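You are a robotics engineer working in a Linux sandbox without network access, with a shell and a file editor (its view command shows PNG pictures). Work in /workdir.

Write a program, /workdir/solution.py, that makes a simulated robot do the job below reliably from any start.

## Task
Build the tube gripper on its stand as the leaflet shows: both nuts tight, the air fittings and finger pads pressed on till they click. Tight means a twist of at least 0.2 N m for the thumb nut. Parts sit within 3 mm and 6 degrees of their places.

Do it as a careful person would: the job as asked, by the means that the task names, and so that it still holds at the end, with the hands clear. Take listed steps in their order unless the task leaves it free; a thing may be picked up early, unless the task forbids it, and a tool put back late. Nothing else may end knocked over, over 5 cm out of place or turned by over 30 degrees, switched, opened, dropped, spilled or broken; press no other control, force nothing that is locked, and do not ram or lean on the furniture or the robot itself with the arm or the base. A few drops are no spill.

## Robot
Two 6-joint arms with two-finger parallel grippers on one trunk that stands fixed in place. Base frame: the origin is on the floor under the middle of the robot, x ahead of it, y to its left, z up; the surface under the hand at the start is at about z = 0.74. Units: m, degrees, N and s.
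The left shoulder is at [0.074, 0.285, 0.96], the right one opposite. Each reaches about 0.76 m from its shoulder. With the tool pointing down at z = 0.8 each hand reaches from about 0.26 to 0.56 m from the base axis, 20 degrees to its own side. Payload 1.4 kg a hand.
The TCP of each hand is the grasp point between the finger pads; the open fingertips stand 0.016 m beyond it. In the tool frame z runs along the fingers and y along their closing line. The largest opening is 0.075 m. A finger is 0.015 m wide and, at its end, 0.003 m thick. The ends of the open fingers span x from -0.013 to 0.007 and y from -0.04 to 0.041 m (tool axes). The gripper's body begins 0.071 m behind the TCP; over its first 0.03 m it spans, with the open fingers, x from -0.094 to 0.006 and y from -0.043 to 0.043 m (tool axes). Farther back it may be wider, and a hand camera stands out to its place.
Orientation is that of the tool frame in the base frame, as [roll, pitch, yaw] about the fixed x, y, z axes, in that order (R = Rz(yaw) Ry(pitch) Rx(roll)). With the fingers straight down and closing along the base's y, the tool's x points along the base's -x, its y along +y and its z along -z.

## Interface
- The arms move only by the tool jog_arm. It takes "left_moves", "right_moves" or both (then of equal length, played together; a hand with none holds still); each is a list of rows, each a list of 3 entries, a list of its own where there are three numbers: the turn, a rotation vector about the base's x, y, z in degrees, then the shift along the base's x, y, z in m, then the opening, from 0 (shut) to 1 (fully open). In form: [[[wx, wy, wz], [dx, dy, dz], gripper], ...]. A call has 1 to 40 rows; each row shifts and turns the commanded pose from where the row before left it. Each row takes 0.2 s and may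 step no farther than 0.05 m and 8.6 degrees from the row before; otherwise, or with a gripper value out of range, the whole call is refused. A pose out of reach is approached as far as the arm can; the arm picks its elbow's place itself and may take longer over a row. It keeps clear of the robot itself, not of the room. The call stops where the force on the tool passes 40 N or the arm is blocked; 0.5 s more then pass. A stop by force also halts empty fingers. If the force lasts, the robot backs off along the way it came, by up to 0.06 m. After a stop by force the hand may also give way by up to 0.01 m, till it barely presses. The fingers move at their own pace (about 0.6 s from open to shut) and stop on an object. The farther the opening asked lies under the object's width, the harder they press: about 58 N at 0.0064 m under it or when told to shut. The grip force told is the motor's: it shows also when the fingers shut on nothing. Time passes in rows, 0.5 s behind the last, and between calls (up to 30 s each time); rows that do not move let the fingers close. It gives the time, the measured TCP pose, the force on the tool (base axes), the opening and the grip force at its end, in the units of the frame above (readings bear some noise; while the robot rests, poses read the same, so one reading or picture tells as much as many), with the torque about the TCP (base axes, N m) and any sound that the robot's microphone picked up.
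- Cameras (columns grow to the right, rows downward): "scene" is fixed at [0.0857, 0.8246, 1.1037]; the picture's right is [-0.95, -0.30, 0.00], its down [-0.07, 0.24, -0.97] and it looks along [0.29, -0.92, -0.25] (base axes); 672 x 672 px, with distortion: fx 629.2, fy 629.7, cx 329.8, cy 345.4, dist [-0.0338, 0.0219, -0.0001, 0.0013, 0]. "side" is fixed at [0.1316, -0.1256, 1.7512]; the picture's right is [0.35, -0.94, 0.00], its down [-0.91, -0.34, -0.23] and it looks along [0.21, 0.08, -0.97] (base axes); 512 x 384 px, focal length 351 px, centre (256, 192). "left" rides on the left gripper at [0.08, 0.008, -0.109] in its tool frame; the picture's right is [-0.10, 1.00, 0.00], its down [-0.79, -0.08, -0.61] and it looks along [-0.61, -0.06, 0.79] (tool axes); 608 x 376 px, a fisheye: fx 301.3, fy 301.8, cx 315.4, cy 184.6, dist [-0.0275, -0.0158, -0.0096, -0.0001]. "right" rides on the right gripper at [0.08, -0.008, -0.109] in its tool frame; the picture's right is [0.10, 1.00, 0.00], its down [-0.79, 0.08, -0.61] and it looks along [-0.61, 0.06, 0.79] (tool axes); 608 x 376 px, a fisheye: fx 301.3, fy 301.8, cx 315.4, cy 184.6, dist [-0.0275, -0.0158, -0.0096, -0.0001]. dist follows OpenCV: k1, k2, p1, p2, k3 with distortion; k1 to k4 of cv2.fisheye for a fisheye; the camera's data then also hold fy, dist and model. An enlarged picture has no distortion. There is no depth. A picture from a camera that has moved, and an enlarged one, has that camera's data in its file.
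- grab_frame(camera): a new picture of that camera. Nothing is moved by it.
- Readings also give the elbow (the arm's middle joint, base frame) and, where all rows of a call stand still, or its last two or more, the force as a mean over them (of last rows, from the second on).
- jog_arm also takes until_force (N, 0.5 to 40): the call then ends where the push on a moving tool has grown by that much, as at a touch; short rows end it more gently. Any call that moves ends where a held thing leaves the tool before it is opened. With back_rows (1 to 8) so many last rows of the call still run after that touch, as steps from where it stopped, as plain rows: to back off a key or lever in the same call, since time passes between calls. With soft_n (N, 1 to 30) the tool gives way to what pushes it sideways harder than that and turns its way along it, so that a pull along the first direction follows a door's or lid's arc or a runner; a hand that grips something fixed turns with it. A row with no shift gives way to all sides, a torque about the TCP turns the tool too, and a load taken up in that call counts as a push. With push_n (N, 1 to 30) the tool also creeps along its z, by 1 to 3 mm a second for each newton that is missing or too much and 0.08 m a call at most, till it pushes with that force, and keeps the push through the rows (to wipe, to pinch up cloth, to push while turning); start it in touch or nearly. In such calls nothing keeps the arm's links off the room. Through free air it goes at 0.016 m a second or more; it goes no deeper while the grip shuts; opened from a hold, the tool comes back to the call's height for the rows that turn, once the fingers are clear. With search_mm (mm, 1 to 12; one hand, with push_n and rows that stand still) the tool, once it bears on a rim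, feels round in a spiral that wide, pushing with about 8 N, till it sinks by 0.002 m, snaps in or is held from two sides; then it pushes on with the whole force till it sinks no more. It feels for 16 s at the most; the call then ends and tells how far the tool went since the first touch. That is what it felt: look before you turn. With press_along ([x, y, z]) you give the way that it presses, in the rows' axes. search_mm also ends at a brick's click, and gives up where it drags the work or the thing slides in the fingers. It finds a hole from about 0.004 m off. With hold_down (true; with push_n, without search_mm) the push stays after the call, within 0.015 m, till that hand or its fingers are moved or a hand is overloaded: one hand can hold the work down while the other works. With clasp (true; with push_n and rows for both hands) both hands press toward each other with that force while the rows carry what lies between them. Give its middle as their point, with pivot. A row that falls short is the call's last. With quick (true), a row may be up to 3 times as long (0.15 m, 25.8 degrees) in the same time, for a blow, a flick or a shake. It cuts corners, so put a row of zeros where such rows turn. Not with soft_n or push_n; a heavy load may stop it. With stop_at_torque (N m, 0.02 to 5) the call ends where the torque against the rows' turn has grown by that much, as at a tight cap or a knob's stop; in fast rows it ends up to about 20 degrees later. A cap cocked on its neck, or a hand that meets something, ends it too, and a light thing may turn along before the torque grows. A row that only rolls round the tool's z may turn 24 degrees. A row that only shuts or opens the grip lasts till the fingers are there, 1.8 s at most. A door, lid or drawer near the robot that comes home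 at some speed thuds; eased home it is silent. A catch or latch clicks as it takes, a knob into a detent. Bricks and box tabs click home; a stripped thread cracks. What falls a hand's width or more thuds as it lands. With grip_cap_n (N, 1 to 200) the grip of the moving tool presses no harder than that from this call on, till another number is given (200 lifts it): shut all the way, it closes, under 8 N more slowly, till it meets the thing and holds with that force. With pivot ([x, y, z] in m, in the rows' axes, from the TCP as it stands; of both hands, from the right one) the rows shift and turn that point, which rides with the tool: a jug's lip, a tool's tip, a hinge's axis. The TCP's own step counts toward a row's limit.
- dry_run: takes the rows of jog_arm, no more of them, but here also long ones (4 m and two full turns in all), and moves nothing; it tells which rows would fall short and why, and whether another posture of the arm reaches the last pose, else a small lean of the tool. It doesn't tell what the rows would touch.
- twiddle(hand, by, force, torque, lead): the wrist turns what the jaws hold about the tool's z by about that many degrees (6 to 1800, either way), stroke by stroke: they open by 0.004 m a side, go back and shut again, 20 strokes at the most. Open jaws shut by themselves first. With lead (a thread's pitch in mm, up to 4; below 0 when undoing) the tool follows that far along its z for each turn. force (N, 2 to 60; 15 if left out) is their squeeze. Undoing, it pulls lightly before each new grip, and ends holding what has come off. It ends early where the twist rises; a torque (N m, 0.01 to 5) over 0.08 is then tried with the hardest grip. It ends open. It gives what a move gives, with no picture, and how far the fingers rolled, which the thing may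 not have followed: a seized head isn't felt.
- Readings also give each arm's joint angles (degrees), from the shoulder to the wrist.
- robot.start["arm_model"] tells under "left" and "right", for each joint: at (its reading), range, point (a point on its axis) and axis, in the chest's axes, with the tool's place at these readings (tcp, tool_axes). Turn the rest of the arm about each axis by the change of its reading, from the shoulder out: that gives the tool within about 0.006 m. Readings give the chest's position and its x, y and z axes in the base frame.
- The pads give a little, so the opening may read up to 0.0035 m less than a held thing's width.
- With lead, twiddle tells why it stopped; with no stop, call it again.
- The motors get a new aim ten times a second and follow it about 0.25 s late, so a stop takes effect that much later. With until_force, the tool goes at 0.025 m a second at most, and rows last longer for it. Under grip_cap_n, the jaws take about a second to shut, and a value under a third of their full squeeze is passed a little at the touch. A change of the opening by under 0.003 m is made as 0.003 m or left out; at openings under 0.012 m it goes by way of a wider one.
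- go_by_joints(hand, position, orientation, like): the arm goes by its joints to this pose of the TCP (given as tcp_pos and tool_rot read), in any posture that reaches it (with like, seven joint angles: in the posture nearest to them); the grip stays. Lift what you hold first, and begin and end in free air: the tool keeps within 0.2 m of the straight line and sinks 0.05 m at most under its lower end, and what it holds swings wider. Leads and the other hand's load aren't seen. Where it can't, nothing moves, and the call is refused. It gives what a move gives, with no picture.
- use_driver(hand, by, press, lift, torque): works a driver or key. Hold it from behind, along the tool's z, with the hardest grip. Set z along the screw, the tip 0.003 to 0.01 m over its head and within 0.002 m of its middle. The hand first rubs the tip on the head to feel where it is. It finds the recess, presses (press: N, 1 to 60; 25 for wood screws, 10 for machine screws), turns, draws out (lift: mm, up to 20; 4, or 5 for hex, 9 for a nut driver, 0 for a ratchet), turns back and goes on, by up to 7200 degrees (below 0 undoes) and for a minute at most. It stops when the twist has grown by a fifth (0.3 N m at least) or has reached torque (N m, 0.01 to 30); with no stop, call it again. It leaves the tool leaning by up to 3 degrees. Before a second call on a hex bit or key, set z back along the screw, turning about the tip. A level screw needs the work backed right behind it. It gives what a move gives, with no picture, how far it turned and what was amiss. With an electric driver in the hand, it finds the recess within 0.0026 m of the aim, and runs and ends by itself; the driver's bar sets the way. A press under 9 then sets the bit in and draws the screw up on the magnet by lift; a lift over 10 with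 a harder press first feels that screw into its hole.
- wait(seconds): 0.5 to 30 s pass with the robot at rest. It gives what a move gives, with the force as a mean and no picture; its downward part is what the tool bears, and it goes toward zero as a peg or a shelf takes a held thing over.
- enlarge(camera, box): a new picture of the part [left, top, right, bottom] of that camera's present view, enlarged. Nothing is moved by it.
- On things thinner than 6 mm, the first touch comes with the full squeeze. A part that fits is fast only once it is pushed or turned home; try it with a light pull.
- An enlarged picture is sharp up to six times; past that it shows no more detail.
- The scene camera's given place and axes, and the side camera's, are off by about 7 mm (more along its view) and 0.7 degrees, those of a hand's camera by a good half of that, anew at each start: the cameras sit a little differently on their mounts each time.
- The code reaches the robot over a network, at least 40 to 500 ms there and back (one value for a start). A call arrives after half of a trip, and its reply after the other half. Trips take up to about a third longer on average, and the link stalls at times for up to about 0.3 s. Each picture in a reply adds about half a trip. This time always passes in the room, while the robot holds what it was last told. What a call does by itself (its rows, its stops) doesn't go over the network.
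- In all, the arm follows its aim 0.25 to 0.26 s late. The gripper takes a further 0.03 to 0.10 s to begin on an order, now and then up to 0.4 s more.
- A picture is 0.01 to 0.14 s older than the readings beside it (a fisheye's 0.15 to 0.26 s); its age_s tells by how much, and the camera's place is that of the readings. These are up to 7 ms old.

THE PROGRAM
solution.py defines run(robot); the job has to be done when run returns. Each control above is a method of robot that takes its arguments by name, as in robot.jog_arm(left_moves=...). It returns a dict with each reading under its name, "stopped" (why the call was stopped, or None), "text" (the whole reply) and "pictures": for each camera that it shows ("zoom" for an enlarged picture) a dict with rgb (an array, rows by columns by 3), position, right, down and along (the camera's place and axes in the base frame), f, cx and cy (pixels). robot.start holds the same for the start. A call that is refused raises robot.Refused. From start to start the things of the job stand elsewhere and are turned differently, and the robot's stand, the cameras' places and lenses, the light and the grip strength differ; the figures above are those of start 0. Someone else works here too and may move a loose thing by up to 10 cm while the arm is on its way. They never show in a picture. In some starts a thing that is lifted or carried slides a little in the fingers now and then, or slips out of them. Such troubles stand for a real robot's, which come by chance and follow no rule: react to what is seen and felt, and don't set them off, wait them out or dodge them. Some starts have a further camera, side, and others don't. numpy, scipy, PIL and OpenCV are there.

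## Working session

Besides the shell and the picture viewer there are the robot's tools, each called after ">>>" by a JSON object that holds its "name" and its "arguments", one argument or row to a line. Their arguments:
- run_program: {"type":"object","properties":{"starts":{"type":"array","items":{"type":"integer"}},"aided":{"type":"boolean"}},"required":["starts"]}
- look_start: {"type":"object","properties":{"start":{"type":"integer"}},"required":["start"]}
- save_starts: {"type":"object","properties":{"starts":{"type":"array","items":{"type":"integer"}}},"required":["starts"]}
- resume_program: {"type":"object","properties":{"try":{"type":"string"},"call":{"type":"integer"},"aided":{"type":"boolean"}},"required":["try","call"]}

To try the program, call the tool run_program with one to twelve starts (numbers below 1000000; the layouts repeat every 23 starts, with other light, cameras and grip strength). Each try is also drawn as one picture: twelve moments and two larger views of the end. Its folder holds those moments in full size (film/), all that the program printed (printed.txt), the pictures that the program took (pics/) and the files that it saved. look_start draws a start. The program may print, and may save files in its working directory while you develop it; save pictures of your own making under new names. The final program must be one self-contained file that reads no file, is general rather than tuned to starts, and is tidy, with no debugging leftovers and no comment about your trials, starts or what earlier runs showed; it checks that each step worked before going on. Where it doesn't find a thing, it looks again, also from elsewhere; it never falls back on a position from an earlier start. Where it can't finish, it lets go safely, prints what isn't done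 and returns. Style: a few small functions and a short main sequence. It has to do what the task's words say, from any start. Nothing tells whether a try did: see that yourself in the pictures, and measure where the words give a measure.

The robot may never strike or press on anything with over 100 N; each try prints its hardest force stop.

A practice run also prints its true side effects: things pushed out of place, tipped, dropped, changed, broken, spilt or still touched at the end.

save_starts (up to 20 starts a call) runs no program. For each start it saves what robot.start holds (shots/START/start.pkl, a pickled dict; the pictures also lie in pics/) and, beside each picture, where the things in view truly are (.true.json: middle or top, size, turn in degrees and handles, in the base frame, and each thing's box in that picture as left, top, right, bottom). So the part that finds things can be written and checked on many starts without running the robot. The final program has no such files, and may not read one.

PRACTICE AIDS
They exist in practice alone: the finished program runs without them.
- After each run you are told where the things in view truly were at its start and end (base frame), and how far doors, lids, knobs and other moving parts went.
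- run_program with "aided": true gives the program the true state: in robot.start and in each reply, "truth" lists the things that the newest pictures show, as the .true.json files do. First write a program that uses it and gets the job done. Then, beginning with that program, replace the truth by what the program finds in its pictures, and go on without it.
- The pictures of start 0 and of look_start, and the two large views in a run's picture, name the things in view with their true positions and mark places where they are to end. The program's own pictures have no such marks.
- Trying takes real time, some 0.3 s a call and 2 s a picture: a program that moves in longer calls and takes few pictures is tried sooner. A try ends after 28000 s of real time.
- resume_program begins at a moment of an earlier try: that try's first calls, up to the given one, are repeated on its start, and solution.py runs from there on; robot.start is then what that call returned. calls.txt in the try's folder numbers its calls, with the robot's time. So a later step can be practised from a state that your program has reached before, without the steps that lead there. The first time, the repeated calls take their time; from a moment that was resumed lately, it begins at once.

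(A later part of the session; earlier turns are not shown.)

```bash
cd /workdir; wc -l src/*; cat src/l_haul.py
```

```text
   134 src/a_math.py
    82 src/b_shape.py
   103 src/c_parts.py
   188 src/d_vision.py
   153 src/e_find.py
   124 src/f_arm.py
   120 src/g_space.py
   344 src/h_look.py
   132 src/i_plan.py
   217 src/j_hand.py
   240 src/k_fit.py
   114 src/l_haul.py
    32 src/m_main.py
  1983 total
# ---------------------------------------------------------------- bringing the stand within reach

def awkwardness(bench, T):
    """For poses of the stand: how far its seats lie beyond the reach of a hand that points down."""
    seats = place(T, np.array([step.seat[:3, 3] for step in STEPS]))
    far = np.min([norm((seats - arm.base)[..., :2], axis=-1) for arm in bench.arms], 0)
    return (((far - 475).clip(0) / 25) ** 2).mean(-1) + (far.max(-1) - 475).clip(0) / 25


def trail(T, side, bearing, lengths):
    """The stand's poses as one stud is pulled along a bearing; the other end follows like a trailer."""
    skew = np.radians(heading(side * T[:3, 0]) - bearing)
    skew = np.degrees(2 * np.arctan(np.tan(skew / 2) * np.exp(-lengths / 142)))
    return (at(*(T @ at(62 * side))[:2, 3], BOARD + 31) @ spin(Z, bearing) @ at(lengths)
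            @ spin(Z, skew + 90 - 90 * side) @ at(-62 * side))


def in_the_way(bench, poses):
    swept = [planes for T in poses for planes in SHAPES["stand"].planes_at(T)[:1]]
    return [thing for thing in bench.parts()
            if outside(swept, place(thing.T, thing.shape.edges[::5, :3]) * [1, 1, 0] + (BOARD + 10) * Z).min() < 16]


def plan_haul(bench):
    """The best pull: its cost, the stud, the bearing and the stand's poses on the way."""
    stand, fixed = bench.one("stand"), Relief(bench.without(bench.one("stand"), *bench.parts()))
    rim, lengths, options = SHAPES["stand"].edges[:, :3], np.arange(0, 201, 10), []
    rim = rim[rim[:, 2] < -27][::3]
    for side, bearing in itertools.product(BOTH, range(100, 261, 10)):
        poses = trail(stand.T, side, bearing, lengths)
        stud, skew = (stand.T @ at(62 * side))[:3, 3], angle(side * stand.T[:3, 0], spin(Z, bearing)[:3, 0])
        if skew > 150 or all(norm(stud - arm.base) > 700 or abs((heading(arm.base - stud) - bearing + 180) % 360 - 180) > 40
                             for arm in bench.arms):
            continue
        clear = [fixed.height(place(T, rim), min(12, 2 * i)).max() < BOARD + 1 for i, T in enumerate(poses)]
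        rear, front = (overhang(bench, place(poses, rect(10, 100, 0, x * side, -10))) for x in (-80, 90))
        passable = np.cumprod((rear < max(0, rear[0] + 1)) & np.r_[True, clear[1:]])
        costs = awkwardness(bench, poses) + lengths / 300 + max(0, skew - 125) / 50
        for i in np.flatnonzero(passable * (front < 0) * (lengths >= 40))[::2]:
            options.append((costs[i] + 0.25 * len(in_the_way(bench, poses[:i + 1])), side, bearing, poses[:i + 1]))
    return min(options, key=by_first, default=(np.inf, 0, 0, ()))


def haul_grip(bench, side, bearing, poses):
    """The arm and the grip on a stud with which a pull strains the soft joints least."""
    relief, way, options = bench.relief(), spin(Z, bearing)[:3, 0], []
    studs = place(np.array([bench.one("stand").T, poses[-1]]), np.array([[62 * side, 0, 25]]))[:, 0]
    forces = [22 * unit(0.5 * way + T[:3, 0] * (way @ T[:3, 0])) + 17 * Z for T in poses[[0, -1]]]
    for arm, yaw, lean in itertools.product(bench.arms, range(-90, 91, 15), range(20, 71, 10)):
        T = at(*studs.T) @ downward(yaw, lean) @ at(z=-6)
        q = arm.reach(np.array([*T, at(z=35) @ T[0]]))
        if leeway(q).min() > 3 and relief.clears(T[:1], 22, 4)[0]:
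            give = np.array([arm.strain(*each, 0) for each in zip(q, studs, forces)])
            if leeway(q[:2] + give).min() > -3:
                options.append((norm(give / [8, 5, 8, 12, 12, 12]), arm, T[0]))
    if not options:
        raise Trouble("no hand gets at the stand")
    return min(options, key=by_first)[1:]


def haul(bench, side, bearing, poses):
    """Pulls the stand by a stud, taking some weight off that end, just hard enough to keep it sliding."""
    stand, way, length = bench.one("stand"), spin(Z, bearing)[:3, 0], 10 * (len(poses) - 1)
    arm, T = haul_grip(bench, side, bearing, poses)
    grip = inv(stand.T) @ T
    approach(bench, arm, T, 35, 22)
    fit_stand(bench, arm.shoot(stand.middle(), 100))
    T = stand.T @ grip
    arm.settle(at(z=18) @ T, 1.5)
    arm.settle(T, 1, 2)
    arm.drive(0)
    pull, moved, steps = 13 * way, np.zeros(3), []
    while moved @ way < length - 6 and arm.width > 3 and (len(steps) < 16 or sum(steps[-16:]) > 8):
        with contextlib.suppress(Stopped):
            arm.drive(arm.command(arm.reach(at(*way * (moved @ way + 12)) @ T), pull + (5 + 0.58 * norm(pull)) * Z), pace=12)
        steps.append((arm.under_load() - T)[:3, 3] @ way - moved @ way)
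        moved = (arm.under_load() - T)[:3, 3] * [1, 1, 0]
        pull = pull + way * np.clip(8 - steps[-1], -8, 5) * 0.35 + 0.12 * (way * (moved @ way) - moved)
        pull *= min(1, 24 / norm(pull))
    stand.T = trail(stand.T, side, heading(moved), norm(moved))
    with contextlib.suppress(Stopped):
        arm.drive(arm.command(arm.reach(at(*moved) @ T)), pace=12)
    release(bench, arm, 22)


def clear_round(bench):
    """Moves the parts that would be hard to get at once the stand is built on."""
    for thing in bench.parts():
        tower = Thing("stand", bench.one("stand").T)
        tower.shape = built(max(count for count, step in enumerate(STEPS) if step.kind == thing.kind))
        now, later = (hardship(bench, thing, thing.T[None], more)[0] for more in ([], [tower]))
        if later > max(9, now + 3):
            set_aside(bench, thing, [tower])


def bring_near(bench):
    """Slides the stand, with its way cleared first, till the hands can work on it from above."""
    for _ in range(8):
        try:
            if bench.astray:
                refind_stand(bench)
            retrieve(bench)
            now = awkwardness(bench, bench.one("stand").T)
            cost, side, bearing, poses = plan_haul(bench) if now > 2.5 else (np.inf, 0, 0, ())
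            if cost > now:
                return clear_round(bench)
            for thing in in_the_way(bench, poses):
                set_aside(bench, thing, [Thing("stand", T) for T in poses[::2]])
            bench.sought, bench.astray = None, True
            haul(bench, side, bearing, poses)
        except Trouble as trouble:
            recover(bench, trouble)
```

```bash
cd /workdir; cat src/m_main.py; cat src/i_plan.py
```

```text
# ---------------------------------------------------------------- the job

def stow(bench):
    """Lets go safely and takes both hands out of the way."""
    recover(bench)
    for arm in bench.arms:
        with contextlib.suppress(Trouble):
            bench.swing(arm, arm.rest)


def persist(bench, action, *details):
    """Does something that may need up to three tries."""
    for _ in range(2):
        try:
            return action(bench, *details)
        except Trouble as trouble:
            recover(bench, trouble)
    return action(bench, *details)


def run(robot):
    bench = Bench(robot)
    try:
        persist(bench, calibrate)
        persist(bench, take_stock)
        bring_near(bench)
        for step in STEPS:
            install(bench, step)
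        print("The gripper is built.")
    except (Trouble, robot.Refused) as trouble:
        print(f"Stopped: {trouble}. Not fitted: " + ", ".join(step.kind for step in STEPS[bench.done:]))
    stow(bench)
# ---------------------------------------------------------------- choosing grips

# Where a part may be gripped: the part's axis along which the fingers close, the width there, the point, and a cost.
FITTING_HOLDS = (("y", 13.7, (0, 0, 29), 0), ("y", 13.7, (0, 0, 35), 2), ("y", 15, (0, 0, 12), 5), ("z", 37.7, (0, 0, 18.8), 7))
HOLDS = {
    "dowel": [("y", 8, (0, 0, z), cost) for z, cost in ((25, 0), (20, 0.5), (12, 0.5), (7, 0))] + [("z", 32, (0, 0, 16), 5)],
    "spacer": [("y", 44, (x, 0, 6), abs(x) / 20) for x in (0, -25, 25, -50, 50)],
    "body": (("x", 42, (0, 0, 100), 0), ("x", 42, (0, 0, 91), 0.3), ("y", 29.6, (0, 0, 59), 1.5),
             ("y", 10, (18, 0, 105), 6), ("y", 10, (-18, 0, 105), 6)),
    "nut": (("y", 25.5, (0, 0, 10.5), 0), ("z", 16, (0, 0, 8), 5)),
    "sensor": [(axis, width, (0, 0, z), cost) for axis, width in (("y", 8), ("x", 10)) for z, cost in ((37, 0), (12, 2))]
              + [("z", 44, (0, 0, 22), 6)],
    "red fitting": FITTING_HOLDS,
    "blue fitting": FITTING_HOLDS,
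    "finger": [(axis, width, (0, 0, z), 0) for axis, width in (("y", 20), ("x", 16)) for z in (24, 10)]
              + [("z", 34, (0, 0, 17), 4)],
    "pad": [(axis, width, (0, 0, z), cost) for axis, width in (("y", 20), ("x", 16)) for z, cost in ((11, 0), (15, 0.3))]
           + [("z", 20, (0, 0, 10), 3)],
}
CLOSINGS = {"x": (0, 0, 90), "y": (0, 0, 0), "z": (90, 0, 0)}
TOUCHES = ((0, 8, 0), (0, 12, 0.5), (3.5, 13, 1.5), (-4, 13, 1.5))  # x and z on the finger's face, and a cost
ROOMS = ((16, 6, 0), (11, 2, 2), (5, 2, 6), (4, 0, 9))  # opening beyond the width, margin round the hand, and a cost
REGRIP, RISE = 6, 45
HANDY = ((400, 300), (400, -300), (330, 0), (400, 130), (400, -130))
Move = collections.namedtuple("Move", "arm skew grip width opening T release final")


@functools.cache
def grips(kind):
    """The tool's poses in the part's frame, by grip and by the part's symmetry, with each grip's width and cost."""
    spins, rows = KINDS[kind].spins, []
    for (axis, width, point, cost), (x, z, more), lean, flip in itertools.product(
            HOLDS[kind], TOUCHES, range(-180, 180, 15), (0, 180)):
        if (flip and spins > 1 and axis != "z") or (lean and spins > 2 and axis == "z"):
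            continue
        G = at(*point) @ pose(CLOSINGS[axis]) @ spin(Z, flip) @ spin(Y, 180 - lean) @ at(-x, 0, -z)
        points = place(G, np.vstack(hand_points(round(width + 2)))[::2])
        if outside(SHAPES[kind].planes, points).min() > 0 and (kind != "body" or x == 0):
            rows.append((spin(Z, np.arange(spins) * 360 / spins) @ G, width, cost + more))
    return [np.array(column) for column in zip(*rows)]


def elbow_room(arm, relief, T, rise):
    """The joints' leeway at tool poses and that far above them; none where the wrist's motor would touch something."""
    q = arm.reach(T)
    room = leeway(q)
    i = np.flatnonzero(room > 0)
    motor = (arm.footing @ frames(arm.base, q[i])[4] @ [-65, 0, 0, 1])[:, :3]
    room[i] = np.minimum(room[i], leeway(arm.reach(lifted(T[i], rise)))) * (motor[:, 2] - relief.height(motor, 38) > 40)
    return room


def rate(arm, relief, kind, poses, leaning, rise=RISE):
    """For each pose of a part and each grip: the cost, the best of the alike grips, and the opening."""
    G, widths, costs = grips(kind)
    slope, down = np.einsum("nj,kvja->ankv", poses[:, 2, :3], G[..., :3, 1:3])
    n, k, v = np.nonzero((down < -0.2) & (abs(slope) < 0.7))
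    T = poses[n] @ G[k, v]
    room = elbow_room(arm, relief, T, rise)
    cost = costs[k] + (angle(T[:, :3, 2], -Z) / leaning) ** 2 + (18 - room).clip(0) / 5 + 8 * slope[n, k, v] ** 2
    cost += (angle(T[:, :3, :3] @ [-0.55, 0, 0.83], -Z) - 35).clip(0) ** 2 / leaning ** 2
    cost += abs(poses[n, 2, 2]) * {"dowel": 2, "sensor": 3}.get(kind, 0)  # on end they topple easily
    for old in arm.mishaps:
        cost += 4 * (norm((T - old)[:, :3, 3], axis=1) < 70) * (norm((T - old)[:, :3, :3], axis=(1, 2)) < 0.5)
    table, openings = np.full(down.shape, np.inf), np.zeros(down.shape)
    for width, (more, margin, dearer) in itertools.product(np.unique(widths), ROOMS):
        i = np.flatnonzero((widths[k] == width) & (room > 3) & np.isinf(table[n, k, v]))
        i = i[relief.clears(T[i], width + more, margin)]
        i = i[relief.clears(T[i], width - 3, 0)]
        table[n[i], k[i], v[i]], openings[n[i], k[i], v[i]] = cost[i] + dearer, width + more
    best = table.argmin(2)[..., None]
    return table.min(2), best[..., 0], np.take_along_axis(openings, best, 2)[..., 0]


def resting_places(bench, relief, thing):
    """Poses in which a thing could be put down: flat, clear of others and handy for the arms."""
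    spots = place(bench.one("board").T, np.mgrid[-400:281:12, -140:141:12, 0:1].reshape(3, -1).T)
    spots[:, 2] = relief.height(spots)
    spots = spots[(spots[:, 0] > 265) & (spots[:, 2] < BOARD + 1)]
    distances, poses = norm(spots[:, :2] - np.array(HANDY)[:, None], axis=2), []
    for turn in np.vstack([turns[::2] for turns in rests(thing.kind)]):
        if abs(turn[2, :3]).max() > 0.999 or thing.kind == "body":
            points = spots[:, None] + place(turn, thing.shape.edges[::8, :3])
            room = sum(relief.height(points, margin).max(1) - relief.height(points, -4).min(1) < 1 for margin in (8, 16, 28))
            poses += [at(*spots[i]) @ turn for i in set((distances - 130 * room + 999 * (room == 0)).argmin(1)) if room[i]]
    return np.array(poses).reshape(-1, 4, 4)


def tipped(thing, poses):
    """A pad's resting poses, tipped a little in four ways. Let go so, it drops onto its face."""
    tilts = (15 * X, -15 * X, 15 * Y, -15 * Y) if thing.kind == "pad" else ()
    return [at(z=2.3) @ poses @ about(thing.shape.middle, pose(tilt)) for tilt in tilts]


def skews(thing):
    """Ways to take a thing a little askew, which the closing fingers put right, and their costs. The first is square."""
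    yaws, leans, lifts = np.reshape(np.meshgrid((0, -12, 12, -24, 24), (0, -5, 5), (0, 2)), (3, -1))
    costs = abs(yaws) / 4 + abs(leans) / 5 + lifts / 2
    poses = about(thing.middle(), at(z=lifts) @ spin(Z, yaws) @ spin(Y, leans)) @ thing.T
    return inv(thing.T) @ poses, costs + 2 * (costs > 0)


def plan(bench, thing, goals, rise, leaning):
    """The next move for a thing: to one of the goals, or to a resting place from where another grip gets it there."""
    relief, (G, widths, _), (askew, dearer) = bench.relief(thing), grips(thing.kind), skews(thing)

    def both(poses, *details):
        return [np.hstack(tables) for tables in zip(*(rate(arm, relief, thing.kind, poses, *details) for arm in bench.arms))]

    here, poses = both(thing.T @ askew, 50), np.array(goals)
    there, first = both(poses, leaning, rise), here[0] + dearer[:, None]
    total = first[0] + there[0]
    stages = () if total.min() < there[0].min() + REGRIP + 3 else resting_places(bench, relief, thing)
    if len(stages):
        drops = np.vstack([stages, *tipped(thing, stages)])
        between, onward = both(drops, 50), there[0].min(0)
        for _ in range(3):
            later = np.resize((between[0][:len(stages)] + onward).min(1), len(drops))
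            via = between[0] + REGRIP + (later + 2 * (np.arange(len(drops)) >= len(stages)))[:, None]
            onward = np.minimum(onward, via.min(0))
        total, poses = np.vstack([total, first.min(0) + via]), np.vstack([poses, drops])
        there = [np.vstack(pair) for pair in zip(there, between)]
    if np.isinf(total.min()):
        raise Trouble(f"no grip gets the {thing.kind} to its place")
    total += min(bench.failures, 4) * 1.5 * bench.dice.random(total.shape[1])
    n, column = np.unravel_index(total.argmin(), total.shape)
    k, s = column % len(G), 0 if n < len(goals) else first[:, column].argmin()
    grip = G[k, here[1][s, column]]
    return Move(bench.arms[column // len(G)], askew[s], grip, widths[k], here[2][s, column] + dearer[s] / 2,
                poses[n] @ G[k, there[1][n, column]] @ inv(grip), there[2][n, column], n < len(goals))
```

```bash
cd /workdir; cat src/k_fit.py; cat src/f_arm.py
```

```text
# ---------------------------------------------------------------- fitting parts

# Offsets at which to feel for a hole: along the camera's line of sight, where pictures tell least, and across it.
TAPS = ((0, 0), (0, 0), (1, 0), (-1, 0), (0, 1), (0, -1), (0, 0), (2, 0), (-2, 0), (1, 1), (-1, -1), (1, -1), (-1, 1),
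        (0, 2), (0, -2), (3, 0), (-3, 0))
SHAKES = ((0, 0), (3, 0), (0, 3), (-3, 0), (0, -3))


def watch(bench, arm, step, reach=9):
    """Corrects the stand's pose from what the arm sees round a seat."""
    middle = Thing(step.kind, bench.one("stand").T @ step.seat).middle()
    fit_stand(bench, arm.shoot(middle, 45 + SHAPES[step.kind].radius), reach)


def push_home(arm, most, clicks):
    """Pushes down where the tool is, harder and harder, till more than that many clicks have been heard."""
    start = arm.tool(arm.goal)
    with contextlib.suppress(Stopped):
        for force in range(10, most + 1, 4):
            if arm.clicks == clicks and norm((arm.under_load() - start)[:2, 3]) < 5:
                arm.drive(arm.command(arm.goal, -force * Z), pace=6)
    arm.drive(arm.command(arm.goal), pace=15)


def insert(bench, step, thing):
    """Takes a part to its seat, feels for the hole, slides the part in and lets go."""
    stand, shape = bench.one("stand"), thing.shape
    ways = [np.eye(4)] + [about(shape.middle, spin(Y, 180))] * (step.kind in END_FOR_END)
    spare = 4 * (step.kind == "pad")  # the fingertips must stay well above the finger under a pad
    move = fetch(bench, thing, stand.T @ step.seat @ at(z=-spare) @ np.array(ways), step.entry + 20 + spare)
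    arm, seat, clicks = move.arm, at(z=spare) @ inv(stand.T) @ move.T, move.arm.clicks
    slack = 0  # how much higher than thought the rim was felt

    def tool(height, offset=(0, 0)):
        return stand.T @ at(*offset, height + slack) @ seat @ inv(arm.hold)

    def position():
        return thing.middle(inv(stand.T) @ arm.under_load() @ arm.hold) - thing.middle(seat) - slack * Z

    def push(height, offset, force, pace=4):
        """Pushes the part down towards a height, and tells at which it ends."""
        with contextlib.suppress(Stopped):
            arm.glide(tool(height, offset), pace, -force * Z)
        if not arm.holds():
            raise Trouble(f"the {step.kind} slipped out")
        return position()[2]

    approach(bench, arm, tool(step.entry), 15)
    watch(bench, arm, step)
    bench.touched = True
    sight = unit((inv(stand.T) @ tool(0) @ arm.mount - seat)[:3, 3])
    axes = spin(Z, heading(sight))[:2, :2] * [1.2 + 0.6 * norm(sight[:2]) ** 2, 1.2]
    centre = np.zeros(2)
    for tap in TAPS:
        offset = centre + axes @ tap
        if not any(tap):
            arm.glide(tool(step.entry + 15))
            feel_hold(bench, arm)
            if not bench.relief().clears(tool(step.proud)[None], move.release, 0, -3)[0]:
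                raise Trouble(f"the {step.kind} has slid too far in the fingers")
            arm.settle(tool(step.entry + 7), 1.5, 1)
            watch(bench, arm, step, 3)
        arm.settle(tool(step.entry + (6 if any(tap) else 3), offset), 0.8)
        height = push(step.entry - 9, offset, step.push)
        drift = position()[:2] - offset
        if norm(drift) > 5.5:  # it has slid off to one side
            centre -= 3 * unit(drift)
            arm.glide(tool(step.entry + 6, offset + drift))
        elif height < step.entry - 3.5:
            break
        slack = np.clip(slack + height - step.entry, slack, 6)
    else:
        raise Trouble(f"the {step.kind} does not go in")
    for more, shake in zip((3, 4, 5, 6, 6), SHAKES):
        before, height = height, push(step.proud - 2, offset + shake, step.push + more)
        if height < step.proud + (3.5 if height > before - 1 else 1.5):
            break
    if height < -5 and arm.clicks == clicks and step.proud:
        raise Trouble(f"the {step.kind} has gone down beside its place")
    height = push(max(height, 0), offset, step.push, 12)
    if step.kind in CLICKING:
        push_home(arm, 26, clicks)
    elif push(height, offset, 0, 12) + slack > step.entry - 3.5:
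        raise Trouble(f"the {step.kind} jams")
    bench.things.remove(thing)
    with counting_on(bench, thing):
        release(bench, arm, move.release)


@contextlib.contextmanager
def counting_on(bench, thing):
    """For a while, takes a thing to be there."""
    bench.things.append(thing)
    try:
        yield
    finally:
        bench.things = bench.without(thing)


def sighted(bench, step):
    """The step's part as it is seen on its hole or post, or None."""
    stand, shape, fits = bench.one("stand"), SHAPES[step.kind], []
    for azimuth in (0, 70, -70):
        top = place(stand.T @ step.seat, Z[None] * (shape.corners[:, 2].max() - 6))[0]
        with counting_on(bench, Thing(step.kind, stand.T @ step.seat @ at(z=step.proud))):
            view = look(bench, top, 40 + shape.radius, 170 + shape.radius, azimuth, 45)
            fit_stand(bench, view)
        blockers = blockers_of(view, bench.things, top, shape.radius)
        fits += [refine(view, shape, T, T, spread(1, [0.6, 0.6, 3]), blockers, (5, 3, 2))
                 for T in stand.T @ step.seat @ at(z=np.arange(0, step.entry + 2, 2.5))]
        if plausible(step.kind, max(fits, key=by_merit)):
            return Thing(step.kind, max(fits, key=by_merit).T)
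    return None


def press(bench, step, thing):
    """Presses on a push-fit part with the shut fingertips."""
    stand, relief, top = bench.one("stand"), bench.relief(), thing.shape.corners[:, 2].max()
    yaws, leans = np.mgrid[0:360:15, -40:41:10].reshape(2, -1)
    spot = inv(stand.T) @ thing.T @ at(*bench.dice.uniform(-1, 1, 2), top)
    touches = spot @ downward(yaws, leans) @ at(-6 * np.sign(leans), 0, -16)
    options = []
    for arm in bench.arms:
        q = arm.reach(stand.T @ touches)
        room = elbow_room(arm, relief, stand.T @ touches, 30)
        for i in np.flatnonzero((room > 4) & relief.clears(at(z=-5) @ stand.T @ touches, 0, 6)):
            give = arm.strain(q[i], thing.middle(), -30 * Z, 0)
            if leeway(q[i] + give) > -6:
                options.append(((leans[i] / 15) ** 2 + abs(give).max() / 4 + max(0, 15 - room[i]) / 5
                                + 2 * bench.dice.random(), arm, touches[i]))
    if not options:
        raise Trouble(f"no finger gets at the {step.kind}")
    _, arm, touch = min(options, key=by_first)
    clicks = arm.clicks
    with counting_on(bench, thing):
        approach(bench, arm, stand.T @ touch, 25, 0)
        watch(bench, arm, step)
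        for _ in range(4):
            arm.settle(at(z=5) @ stand.T @ touch, 0.8)
            arm.glide(stand.T @ touch, 3, -3 * Z)
            if norm((arm.under_load() - stand.T @ touch)[:2, 3]) < 1.3:
                break
        push_home(arm, 30, clicks)
        rise(bench, arm, 30)


def strokes(bench, step):
    """The arm and the run of grips, in the stand's frame, that turn a nut farthest at one go."""
    stand, relief, options = bench.one("stand"), bench.relief(), []
    for arm, lean in itertools.product(bench.arms, range(-60, 61, 10)):
        grips = step.seat @ at(z=13.5) @ downward(-np.arange(0, 720, 3), lean) @ at(z=-8)
        fine = elbow_room(arm, relief, stand.T @ grips, 25) > 3
        fine[fine] = relief.clears(stand.T @ grips[fine], 35, 4, 1)
        runs = [list(run) for usable, run in itertools.groupby(range(len(grips)), fine.__getitem__) if usable]
        options += [(len(run) / (1 + (lean / 35) ** 2) * (1 + 0.2 * bench.failures * bench.dice.random()), arm, grips[run])
                    for run in runs if len(run) > 4]
    if not options:
        raise Trouble("no hand gets at the nut")
    return max(options, key=by_first)[1:]


def screw(bench, step):
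    """Turns a nut down, stroke by stroke, till the fingers slip on it against a firm twist. Tells whether they did."""
    stand = bench.one("stand")
    arm, grips = strokes(bench, step)
    approach(bench, arm, stand.T @ grips[0], 30, 35)
    watch(bench, arm, step)
    arm.settle(at(z=20) @ stand.T @ grips[0], 1.5)
    arm.settle(stand.T @ grips[0], 1)
    path = arm.reach(stand.T @ grips[np.linspace(0, len(grips) - 1, 1 + (len(grips) + 3) // 5).round().astype(int)])
    twists, stiff, firm, stroke = [0.1] * 3, 0, 0, path[:1]
    for _ in range(9 * 120 // (len(grips) - 1) + 12):
        back, stroke = [arm.command(q) for q in stroke[::-1]], path[:2] if stiff else path
        try:
            turn = [arm.command(q, -2 * Z) for q in stroke]
            reply = arm.drive(arm.command(arm.q), 35, *back, 35, 16 if stiff else 20, *turn, quick=not stiff)
            twists.append(reply[arm.side + "_wrist_torque"][2])
            twist = twists[-1] - min(np.median(twists), 0.12)
            stiff, firm = (stiff + 1, firm + (twist > max(0.22, 0.36 - 0.02 * stiff))) if twist > 0.1 else (0, 0)
        except Stopped:
            stiff += 1
        if firm > 1 and stiff > 2:
            break
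    release(bench, arm, 35)
    return firm > 1


def retrieve(bench):
    """Looks round the part that was last taken in hand, if that has gone astray or given trouble."""
    last, bench.sought = bench.sought, None
    if last and (bench.failures or last not in bench.things):
        survey(bench, last.kind, last.middle() * [1, 1, 0] + BOARD * Z)


def loose(bench, kind):
    """A loose part of a kind; it is looked for if none is known."""
    retrieve(bench)
    if not bench.all(kind):
        survey(bench, kind)
    return bench.all(kind)[bench.failures % len(bench.all(kind))]


def install(bench, step):
    """Does one step of the leaflet, and goes on trying till the part is seen to sit right and is fast."""
    seen, height, fast, presses, bench.failures = None, 0, False, 0, 0
    clicks = sum(arm.clicks for arm in bench.arms)
    for arm in bench.arms:
        arm.mishaps = []
    for _ in range(16):
        try:
            if bench.astray:
                refind_stand(bench)
            if bench.touched:
                seen, bench.touched = sighted(bench, step), False
                height = seen and (inv(bench.one("stand").T @ step.seat) @ seen.T)[2, 3]
            clicked = step.kind in CLICKING and sum(arm.clicks for arm in bench.arms) > clicks
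            if seen and height < 2.5 + 1.5 * clicked and (fast or clicked or not step.proud):
                bench.done, bench.sought = bench.done + 1, None
                bench.one("stand").shape = built(bench.done)
                return
            bench.touched = bool(seen)
            if not seen:
                thing = loose(bench, step.kind)
                if bench.failures % 3 == 2:
                    make_room(bench, thing)
                insert(bench, step, thing)
            elif height > step.proud + 4.5 or not step.proud:
                with counting_on(bench, seen):
                    insert(bench, step, seen)
            elif step.kind == "nut":
                fast = screw(bench, step)
            else:
                press(bench, step, seen)
                presses += height < 2.5
                fast = presses > 2
        except Trouble as trouble:
            recover(bench, trouble)
    raise Trouble(f"the {step.kind} could not be fitted")


# ---------------------------------------------------------------- the arms

class Arm:
    """One arm: what it reads, what it was last told, what it holds, and the corrections found by calibration."""

    def __init__(self, robot, side):
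        self.robot, self.side, self.sign = robot, side, 1 if side == "left" else -1
        self.base, self.rest = np.array([60, 300 * self.sign, 960]), np.array([50 * self.sign, -12, 108, 72, 0, 0])
        self.offset, self.footing, self.board_colour = np.zeros(6), np.eye(4), np.array([130, 120, 95])
        self.load, self.hold, self.clarity, self.source = None, None, 0, None
        self.opening, self.adrift, self.clicks, self.mishaps = 75, False, 0, []
        self.read(robot.start)
        self.relax()
        self.told, picture = self.tool(self.q), robot.start["pictures"][side]
        axes = Rotation.from_matrix(np.c_[picture["right"], picture["down"], picture["along"]])
        self.mount = inv(self.tool(self.q)) @ pose(axes.as_rotvec(degrees=True), 1000 * np.array(picture["position"]))

    def read(self, reply):
        turn = Rotation.from_euler("xyz", reply[self.side + "_tool_rot"], degrees=True).as_rotvec(degrees=True)
        self.q = joints(self.base, pose(turn, 1000 * np.array(reply[self.side + "_tcp_pos"])))
        self.width = 1000 * reply[self.side + "_width"]
        self.clicks += any(sound in str(reply.get("heard")) for sound in ("snap", "click"))
        if self.load:
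            self.load.T = self.tool(self.q) @ self.hold
        return reply

    def holds(self):
        return self.load and self.width > self.source.width - 4.5

    def relax(self):
        """Makes the pose that the arm has got to the one that it is meant to have."""
        self.goal, self.bias = self.q, np.zeros(6)

    def tool(self, q):
        return self.footing @ frames(self.base, q + self.offset)[-1]

    def reach(self, T):
        return joints(self.base, inv(self.footing) @ T) - self.offset

    def strain(self, q, point, force, twist):
        """How far the soft joints give to a force at a point and a twist."""
        chain = self.footing @ np.array(frames(self.base, q + self.offset))
        axes = (chain[:6, :3, :3] @ AXES[..., None])[..., 0]
        return (axes * (np.cross(point - chain[:6, :3, 3], force) + twist)).sum(1) / STIFFNESS

    def command(self, q, force=(0, 0, 0), twist=(0, 0, 0)):
        """What the joints must be told so that at q they carry the load and exert a force and a twist with it."""
        point = self.load.middle(self.tool(q) @ self.hold) if self.load else self.tool(q)[:3, 3]
        force = force + Z * (KINDS[self.load.kind].weight if self.load else 0)
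        return np.clip(q + self.bias + self.strain(q, point, force, twist), LOW + [0, 0, 14, 0, 0, 0], HIGH)

    def under_load(self):
        """The tool's pose while it pushes on something: the links bend a little beyond what the joints read."""
        return self.tool(self.q - 0.08 * (joints(self.base, self.told) - self.command(self.q)))

    def anchor(self):
        """In free air, makes sure again of what the joints are told."""
        reply = self.read(self.robot.wait(seconds=0.5))
        self.told, self.adrift = frames(self.base, self.q)[-1], False
        position, turn, angles = (reply[self.side + name] for name in ("_tcp_pos", "_tool_rot", "_joint angles"))
        with contextlib.suppress(self.robot.Refused):
            self.read(self.robot.go_by_joints(hand=self.side, position=position, orientation=turn, like=angles))

    def row(self, q):
        """The row that leads on to a command. It is rounded here as the robot would, so that no error adds up."""
        T = frames(self.base, q)[-1]
        turn = Rotation.from_matrix(T[:3, :3] @ self.told[:3, :3].T).as_rotvec(degrees=True).round(2)
        shift = ((T - self.told)[:3, 3] / 1000).round(4)
        self.told = pose(turn, self.told[:3, 3] + 1000 * shift) @ at(*-self.told[:3, 3]) @ self.told
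        return [turn.tolist(), shift.tolist(), self.opening / 75]

    def drive(self, *commands, pace=40, quick=False):
        """Runs through commands: joint angles, at pace mm a row, or an opening. Gives the last reply."""
        if any(np.isnan(command).any() for command in commands):
            raise Trouble(f"a pose is beyond the {self.side} arm's reach")
        rows, last = [], joints(self.base, self.told)
        for command in commands:
            if np.ndim(command) == 0:
                self.opening = min(command, 75)
                rows.append([[0, 0, 0], [0, 0, 0], self.opening / 75])
            else:
                poses = frames(self.base, np.linspace(last, command, 11))[-1]
                turn, shift = 10 * norm(gap(poses[:-1], poses[1:]).reshape(-1, 2, 3), axis=2).max(0)
                count = 1 + int(max(turn / (16 if quick else 8.3), shift / pace))
                rows += map(self.row, np.linspace(last, command, count + 1)[1:])
                last = command
        for i in range(0, len(rows), 40):
            reply = self.read(self.robot.jog_arm(**{self.side + "_moves": rows[i:i + 40]}, quick=quick))
            if reply["stopped"] or "out of reach" in reply["text"]:
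                self.told, self.adrift = frames(self.base, self.q)[-1], True
                self.relax()
                raise Stopped(f"the {self.side} arm stopped: {reply['stopped'] or 'out of reach'}")
        return reply

    def glide(self, T, pace=20, force=(0, 0, 0)):
        """Moves the tool straight to a pose."""
        start = self.tool(self.goal)
        way = gap(start, T)
        shares = np.linspace(0, 1, 2 + int(norm(way[3:]) / pace))[1:, None]
        path = self.reach(start @ nudge(shares * way))
        commands = [self.command(q, share * force) for q, share in zip(path, shares)]
        if not np.isnan(path).any():
            self.goal = path[-1]
        return self.drive(*commands, pace=max(pace, 12))

    def settle(self, T, within, tries=3, pace=20):
        """Moves to a pose in free air and works off what friction and sag leave."""
        self.glide(T, pace)
        for _ in range(tries):
            if norm((T - self.tool(self.q))[:3, 3] * [1, 1, 0.5]) < within:
                break
            self.bias = np.clip(self.bias + 0.6 * (self.goal - self.q), -3, 3)
            self.drive(self.command(self.goal))

    def shoot(self, point, radius):
        """A view of the ball round a point, taken at rest."""
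        self.read(self.robot.wait(seconds=0.5))
        seen = place(inv(self.tool(self.q) @ self.mount), point[None])[0]
        u, v = np.clip([315, 185] + 297 * np.radians(angle(seen, Z)) * unit(seen[:2]), 40, [568, 336])
        half = np.clip(297 * np.arctan(radius / norm(seen)), 40, min(150, u, 608 - u))
        box = [int(u - half), int(v - min(half, v, 376 - v)), int(u + half), int(v + min(half, v, 376 - v))]
        return View(self.robot.enlarge(camera=self.side, box=box)["pictures"]["zoom"], self)
```

```bash
cd /workdir; for s in 41 29 55 61; do echo "=== $s"; grep -n -i -E "haul|awk|TROUBLE|truth|stand " runs/040_start$s/log.txt | head -24 | cut -c1-220; done; ls runs/040_start41 runs/040_start41/film
```

```text
=== 41
2:[69 128s c68] stand [564.6   7.6 779.8] yaw -11.6 tilt 1.7 awk 25.4 [[-0.3, 0.8, 0.2, 0.7, -1.5, -3.6], [-0.7, 0.4, 0.4, 0.3, -1.8, -3.7]]
22:[196 482s c194] stand [564.6   7.6 779.8] yaw -11.6 tilt 1.7 awk 25.4 [[-0.3, 0.8, 0.2, 0.7, -1.5, -3.6], [-0.7, 0.4, 0.4, 0.3, -1.8, -3.7]]
24:[196 482s c195] plan_haul now 25.4 cost 1.1 (-1, 160) 180 ['pad', 'nut']
43:[235 566s c218] - haul -1 160
44:[238 572s c219]    fit stand v 67 sup 0.68 col 0.49 turn [ 0.2 -0.1  0.1] shift [-0.   1.4  1.6]
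60:[272 622s c223] plan_haul now 16.6 cost 0.7 (-1, 160) 140 []
61:[272 622s c223] - haul -1 160
62:[276 637s c225]    fit stand v 69 sup 0.64 col 0.47 turn [ 0.6 -0.3  0.2] shift [-0.9  1.6  1.6]
64:[303 668s c229] plan_haul now 16.2 cost 0.6 (-1, 160) 140 []
65:[303 668s c229] - haul -1 160
66:[306 676s c230]    fit stand v 71 sup 0.66 col 0.47 turn [ 0.3 -0.2 -0.2] shift [0.6 0.1 3.3]
90:[349 740s c235] plan_haul now 15.4 cost 0.5 (-1, 160) 140 []
91:[349 740s c235] - haul -1 160
92:[353 755s c236]    fit stand v 73 sup 0.67 col 0.47 turn [ 0.5 -0.3 -0. ] shift [-0.9  0.9  1.5]
105:[382 798s c238] plan_haul now 15.4 cost 0.5 (-1, 160) 140 []
106:[382 798s c238] - haul -1 160
107:[386 809s c238]    fit stand v 75 sup 0.66 col 0.45 turn [ 0.5 -0.2 -0. ] shift [-1.4  1.8  1.6]
127:[421 862s c242] plan_haul now 14.4 cost 0.5 (-1, 160) 140 []
128:[421 862s c242] - haul -1 160
129:[425 876s c243]    fit stand v 77 sup 0.67 col 0.45 turn [ 0.4 -0.3 -0.1] shift [-0.6 -0.2  1.5]
142:[454 919s c247] plan_haul now 14.3 cost 0.5 (-1, 160) 140 []
143:[454 919s c247] - haul -1 160
144:[458 933s c248]    fit stand v 79 sup 0.65 col 0.43 turn [ 0.5 -0.2  0. ] shift [-0.8  0.6  1.5]
164:[499 993s c252] plan_haul now 13.8 cost 0.7 (-1, 140) 140 ['finger']
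=== 29
2:[69 122s c69] stand [589.4 131.6 780.2] yaw 161.8 tilt 2.7 awk 18.2 [[0.4, 0.2, 0.5, -0.1, -0.5, 0.9], [0.1, 0.7, -0.3, -1.2, -2.2, -0.4]]
20:[162 400s c175] stand [589.4 131.6 780.2] yaw 161.8 tilt 2.7 awk 18.2 [[0.4, 0.2, 0.5, -0.1, -0.5, 0.9], [0.1, 0.7, -0.3, -1.2, -2.2, -0.4]]
22:[162 400s c176] plan_haul now 18.2 cost 1.1 (1, 170) 140 ['nut', 'dowel']
41:[198 472s c205] - haul 1 170
42:[201 476s c206]    fit stand v 56 sup 0.70 col 0.64 turn [-0.   0.2 -0. ] shift [-0.1  1.   1. ]
57:[232 516s c210] plan_haul now 8.4 cost 0.5 (1, 170) 100 []
58:[232 516s c210] - haul 1 170
59:[235 523s c211]    fit stand v 58 sup 0.68 col 0.57 turn [-0.2  0.6 -0.1] shift [ 0.6  0.1 -0.1]
66:[259 551s c215] plan_haul now 8.1 cost 0.4 (1, 170) 100 []
67:[259 551s c215] - haul 1 170
68:[262 560s c216]    fit stand v 60 sup 0.67 col 0.63 turn [-0.2  0.6 -0.2] shift [ 0.3 -1.   0.1]
82:[292 597s c220] plan_haul now 7.7 cost 0.3 (1, 160) 100 []
83:[292 597s c220] - haul 1 160
84:[295 605s c221]    fit stand v 62 sup 0.67 col 0.63 turn [-0.2  0.6 -0.2] shift [ 0.3 -0.9 -0.2]
101:[325 645s c225] plan_haul now 6.7 cost 0.3 (1, 160) 100 []
102:[325 645s c225] - haul 1 160
103:[328 653s c225]    fit stand v 64 sup 0.67 col 0.64 turn [-0.7 -0.7 -0.2] shift [ 3.4 -1.2 -0.7]
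115:[354 686s c227] plan_haul now 7.1 cost 0.3 (1, 160) 100 []
116:[354 686s c227] - haul 1 160
117:[357 692s c228]    fit stand v 66 sup 0.66 col 0.54 turn [ 0.   0.3 -0.1] shift [-0.3 -0.5  0.2]
136:[388 734s c230] plan_haul now 6.7 cost 0.3 (1, 170) 100 []
137:[388 734s c230] - haul 1 170
138:[391 740s c230]    fit stand v 68 sup 0.67 col 0.55 turn [-0.2  0.5 -0.2] shift [ 0.3 -1.4  0.1]
150:[418 774s c234] plan_haul now 6.4 cost 0.6 (1, 160) 100 ['dowel']
=== 55
2:[69 146s c68] stand [530.9 195.5 780.8] yaw 163.0 tilt 1.9 awk 3.9 [[-1.1, 0.1, 1.3, -0.6, 0.1, 1.7], [-0.6, 0.4, 1.2, 3.4, 1.6, -3.7]]
19:[152 412s c164] stand [530.9 195.5 780.8] yaw 163.0 tilt 1.9 awk 3.9 [[-1.1, 0.1, 1.3, -0.6, 0.1, 1.7], [-0.6, 0.4, 1.2, 3.4, 1.6, -3.7]]
21:[152 412s c164] plan_haul now 3.9 cost 0.3 (1, 190) 80 []
22:[152 412s c164] - haul 1 190
23:[155 420s c165]    fit stand v 48 sup 0.67 col 0.62 turn [0.1 0.1 0.2] shift [-0.1  2.1  1.4]
31:[179 455s c183] stand [502.5 187.8 781.1] yaw 169.9 tilt 1.6 awk 2.0 [[-1.1, 0.1, 1.3, -0.6, 0.1, 1.7], [-0.6, 0.4, 1.2, 3.4, 1.6, -3.7]]
38:[197 505s c190]    fit stand v 52 sup 0.91 col 0.93 turn [-0.5  0.6  0.2] shift [0.7 2.2 0.5]
40:[203 512s c190]    fit stand v 54 sup 0.92 col 0.86 turn [-0.1  0.  -0.1] shift [-0.4 -1.1  0. ]
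44:[216 533s c191]    fit stand v 55 sup 0.89 col 0.77 turn [ 0.4 -0.2 -0. ] shift [-0.  -0.1  0.4]
53:[230 564s c199]    fit stand v 58 sup 0.78 col 0.82 turn [-0.4 -0.4  0.1] shift [-0.9  1.7 -0.5]
55:[236 572s c200]    fit stand v 60 sup 0.79 col 0.96 turn [-0.  -0.1 -0.1] shift [-0.2 -0.6 -0.1]
59:[247 590s c201]    fit stand v 61 sup 0.80 col 0.65 turn [ 0.3  0.2 -0.1] shift [ 1.2 -1.8 -0.2]
75:[284 660s c209]    fit stand v 67 sup 0.94 col 0.66 turn [0.3 0.2 0.1] shift [0.8 0.9 1. ]
77:[291 669s c210]    fit stand v 69 sup 0.94 col 0.66 turn [0.1 0.1 0. ] shift [-0.3 -0.3 -0.2]
81:[304 688s c211]    fit stand v 70 sup 0.74 col 0.66 turn [-0.1  0.1 -0.3] shift [-0.7 -2.1 -0.6]
97:[340 763s c224]    fit stand v 77 sup 0.78 col 0.92 turn [-0.   0.1  0.4] shift [0.3 0.5 1.3]
99:[347 771s c225]    fit stand v 79 sup 0.76 col 0.71 turn [-0.   0.1  0. ] shift [0.  0.2 0.2]
103:[360 792s c225]    fit stand v 80 sup 0.75 col 0.74 turn [ 0.3 -0.2 -0.3] shift [-0.1 -1.3 -1. ]
119:[397 867s c234]    fit stand v 86 sup 0.31 col 0.65 turn [-0.4  0.1 -0.3] shift [ 2.6  2.4 -1.6]
121:[404 876s c234]    fit stand v 88 sup 0.69 col 0.93 turn [-0.1 -0.4  0.7] shift [-0.6  1.2  2.2]
125:[417 896s c235]    fit stand v 89 sup 0.70 col 0.94 turn [ 0.3  0.1 -0.4] shift [-0.8 -2.2 -1.2]
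130:[420 900s c236]    fit stand v 90 sup 0.69 col 0.93 turn [ 0.1  0.1 -0. ] shift [-0.2 -0.2  0.2]
135:[423 904s c237]    fit stand v 91 sup 0.70 col 0.88 turn [-0. -0. -0.] shift [0.  0.2 0.1]
140:[426 908s c238]    fit stand v 92 sup 0.70 col 0.92 turn [-0.1  0.  -0. ] shift [-0.1 -0.1  0.2]
=== 61
2:[69 120s c69] stand [595.6  63.1 781.3] yaw -99.8 tilt 0.1 awk 26.4 [[-1.7, 0.3, 0.1, -0.8, -0.7, 2.9], [-1.7, 0.9, -0.1, 4.8, 0.2, 5.3]]
22:[178 445s c199] stand [595.6  63.1 781.3] yaw -99.8 tilt 0.1 awk 26.4 [[-1.7, 0.3, 0.1, -0.8, -0.7, 2.9], [-1.7, 0.9, -0.1, 4.8, 0.2, 5.3]]
24:[178 445s c199] plan_haul now 26.4 cost 3.1 (1, 160) 200 ['body', 'blue fitting', 'pad', 'nut', 'finger']
41:[202 502s c229] plan_haul now 26.4 cost 2.8 (1, 160) 200 ['blue fitting', 'pad', 'nut', 'finger']
78:[283 658s c272] - haul 1 160
79:[286 664s c273]    fit stand v 72 sup 0.67 col 0.70 turn [ 0.4 -0.  -0.3] shift [1.  0.3 2.1]
81:[323 703s c279] stand [469.8  91.4 779.8] yaw -169.2 tilt 0.6 awk 1.6 [[-1.7, 0.3, 0.1, -0.8, -0.7, 2.9], [-1.7, 0.9, -0.1, 4.8, 0.2, 5.3]]
88:[338 730s c283]    fit stand v 76 sup 0.73 col 0.66 turn [-0.5  0.3 -0.1] shift [0.3 2.9 2.9]
90:[345 736s c283]    fit stand v 78 sup 0.73 col 0.73 turn [-0.2 -0.   0. ] shift [-0.5  0.1 -0.2]
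94:[357 751s c284]    fit stand v 79 sup 0.80 col 0.66 turn [-0.1 -0.4 -0.2] shift [ 1.4 -1.4  0.3]
103:[372 788s c299]    fit stand v 82 sup 0.83 col 0.81 turn [ 0.1 -0.2  0.4] shift [-2.5  0.  -0.4]
105:[379 794s c299]    fit stand v 84 sup 0.83 col 0.79 turn [-0.   0.7  0. ] shift [0.4 0.4 0.5]
109:[391 809s c300]    fit stand v 85 sup 0.73 col 0.78 turn [-0.1 -0.4 -0.5] shift [ 0.9 -2.5 -1.3]
137:[454 916s c325]    fit stand v 96 sup 0.87 col 0.55 turn [0.5 0.  0.2] shift [0.4 1.9 0.9]
139:[461 923s c326]    fit stand v 98 sup 0.92 col 0.48 turn [0.1 0.1 0.1] shift [0.3 0.9 0.2]
143:[474 940s c326]    fit stand v 99 sup 0.66 col 0.54 turn [-0.4 -0.2 -0.4] shift [-1.  -3.2 -1.8]
159:[506 995s c339]    fit stand v 105 sup 0.64 col 0.71 turn [ 0.1 -0.2  0.3] shift [ 0.4  0.3 -0.1]
161:[512 1000s c340]    fit stand v 107 sup 0.67 col 0.63 turn [-0.3 -0.   0.1] shift [-0.1  0.1  0.2]
166:[525 1016s c341]    fit stand v 108 sup 0.62 col 0.67 turn [ 0.6  0.1 -0.5] shift [ 0.2 -1.8 -1.3]
175:[538 1043s c345]    fit stand v 111 sup 0.70 col 0.88 turn [0.1 0.4 0.8] shift [-0.1  3.4  4. ]
177:[545 1049s c346]    fit stand v 113 sup 0.69 col 0.86 turn [0.  0.1 0.1] shift [0.3 0.5 0. ]
181:[556 1066s c347]    fit stand v 114 sup 0.74 col 0.88 turn [-0.3 -0.5 -0.7] shift [ 0.1 -2.7 -2. ]
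186:[559 1069s c348]    fit stand v 115 sup 0.74 col 0.85 turn [-0.2 -0.2 -0.4] shift [-0.5  0.4  0.8]
191:[562 1072s c349]    fit stand v 116 sup 0.72 col 0.82 turn [-0.1 -0.3 -0.1] shift [-0.1 -0.1 -0.3]
runs/040_start41:
calls.txt
ck
film
film.png
log.pkl
log.txt
pics
printed.txt
s
solution.py
v

runs/040_start41/film:
00_0s.png
01_39s.png
02_76s.png
03_191s.png
04_293s.png
05_415s.png
06_587s.png
07_808s.png
08_1059s.png
09_1319s.png
10_1556s.png
11_1749s.png
```

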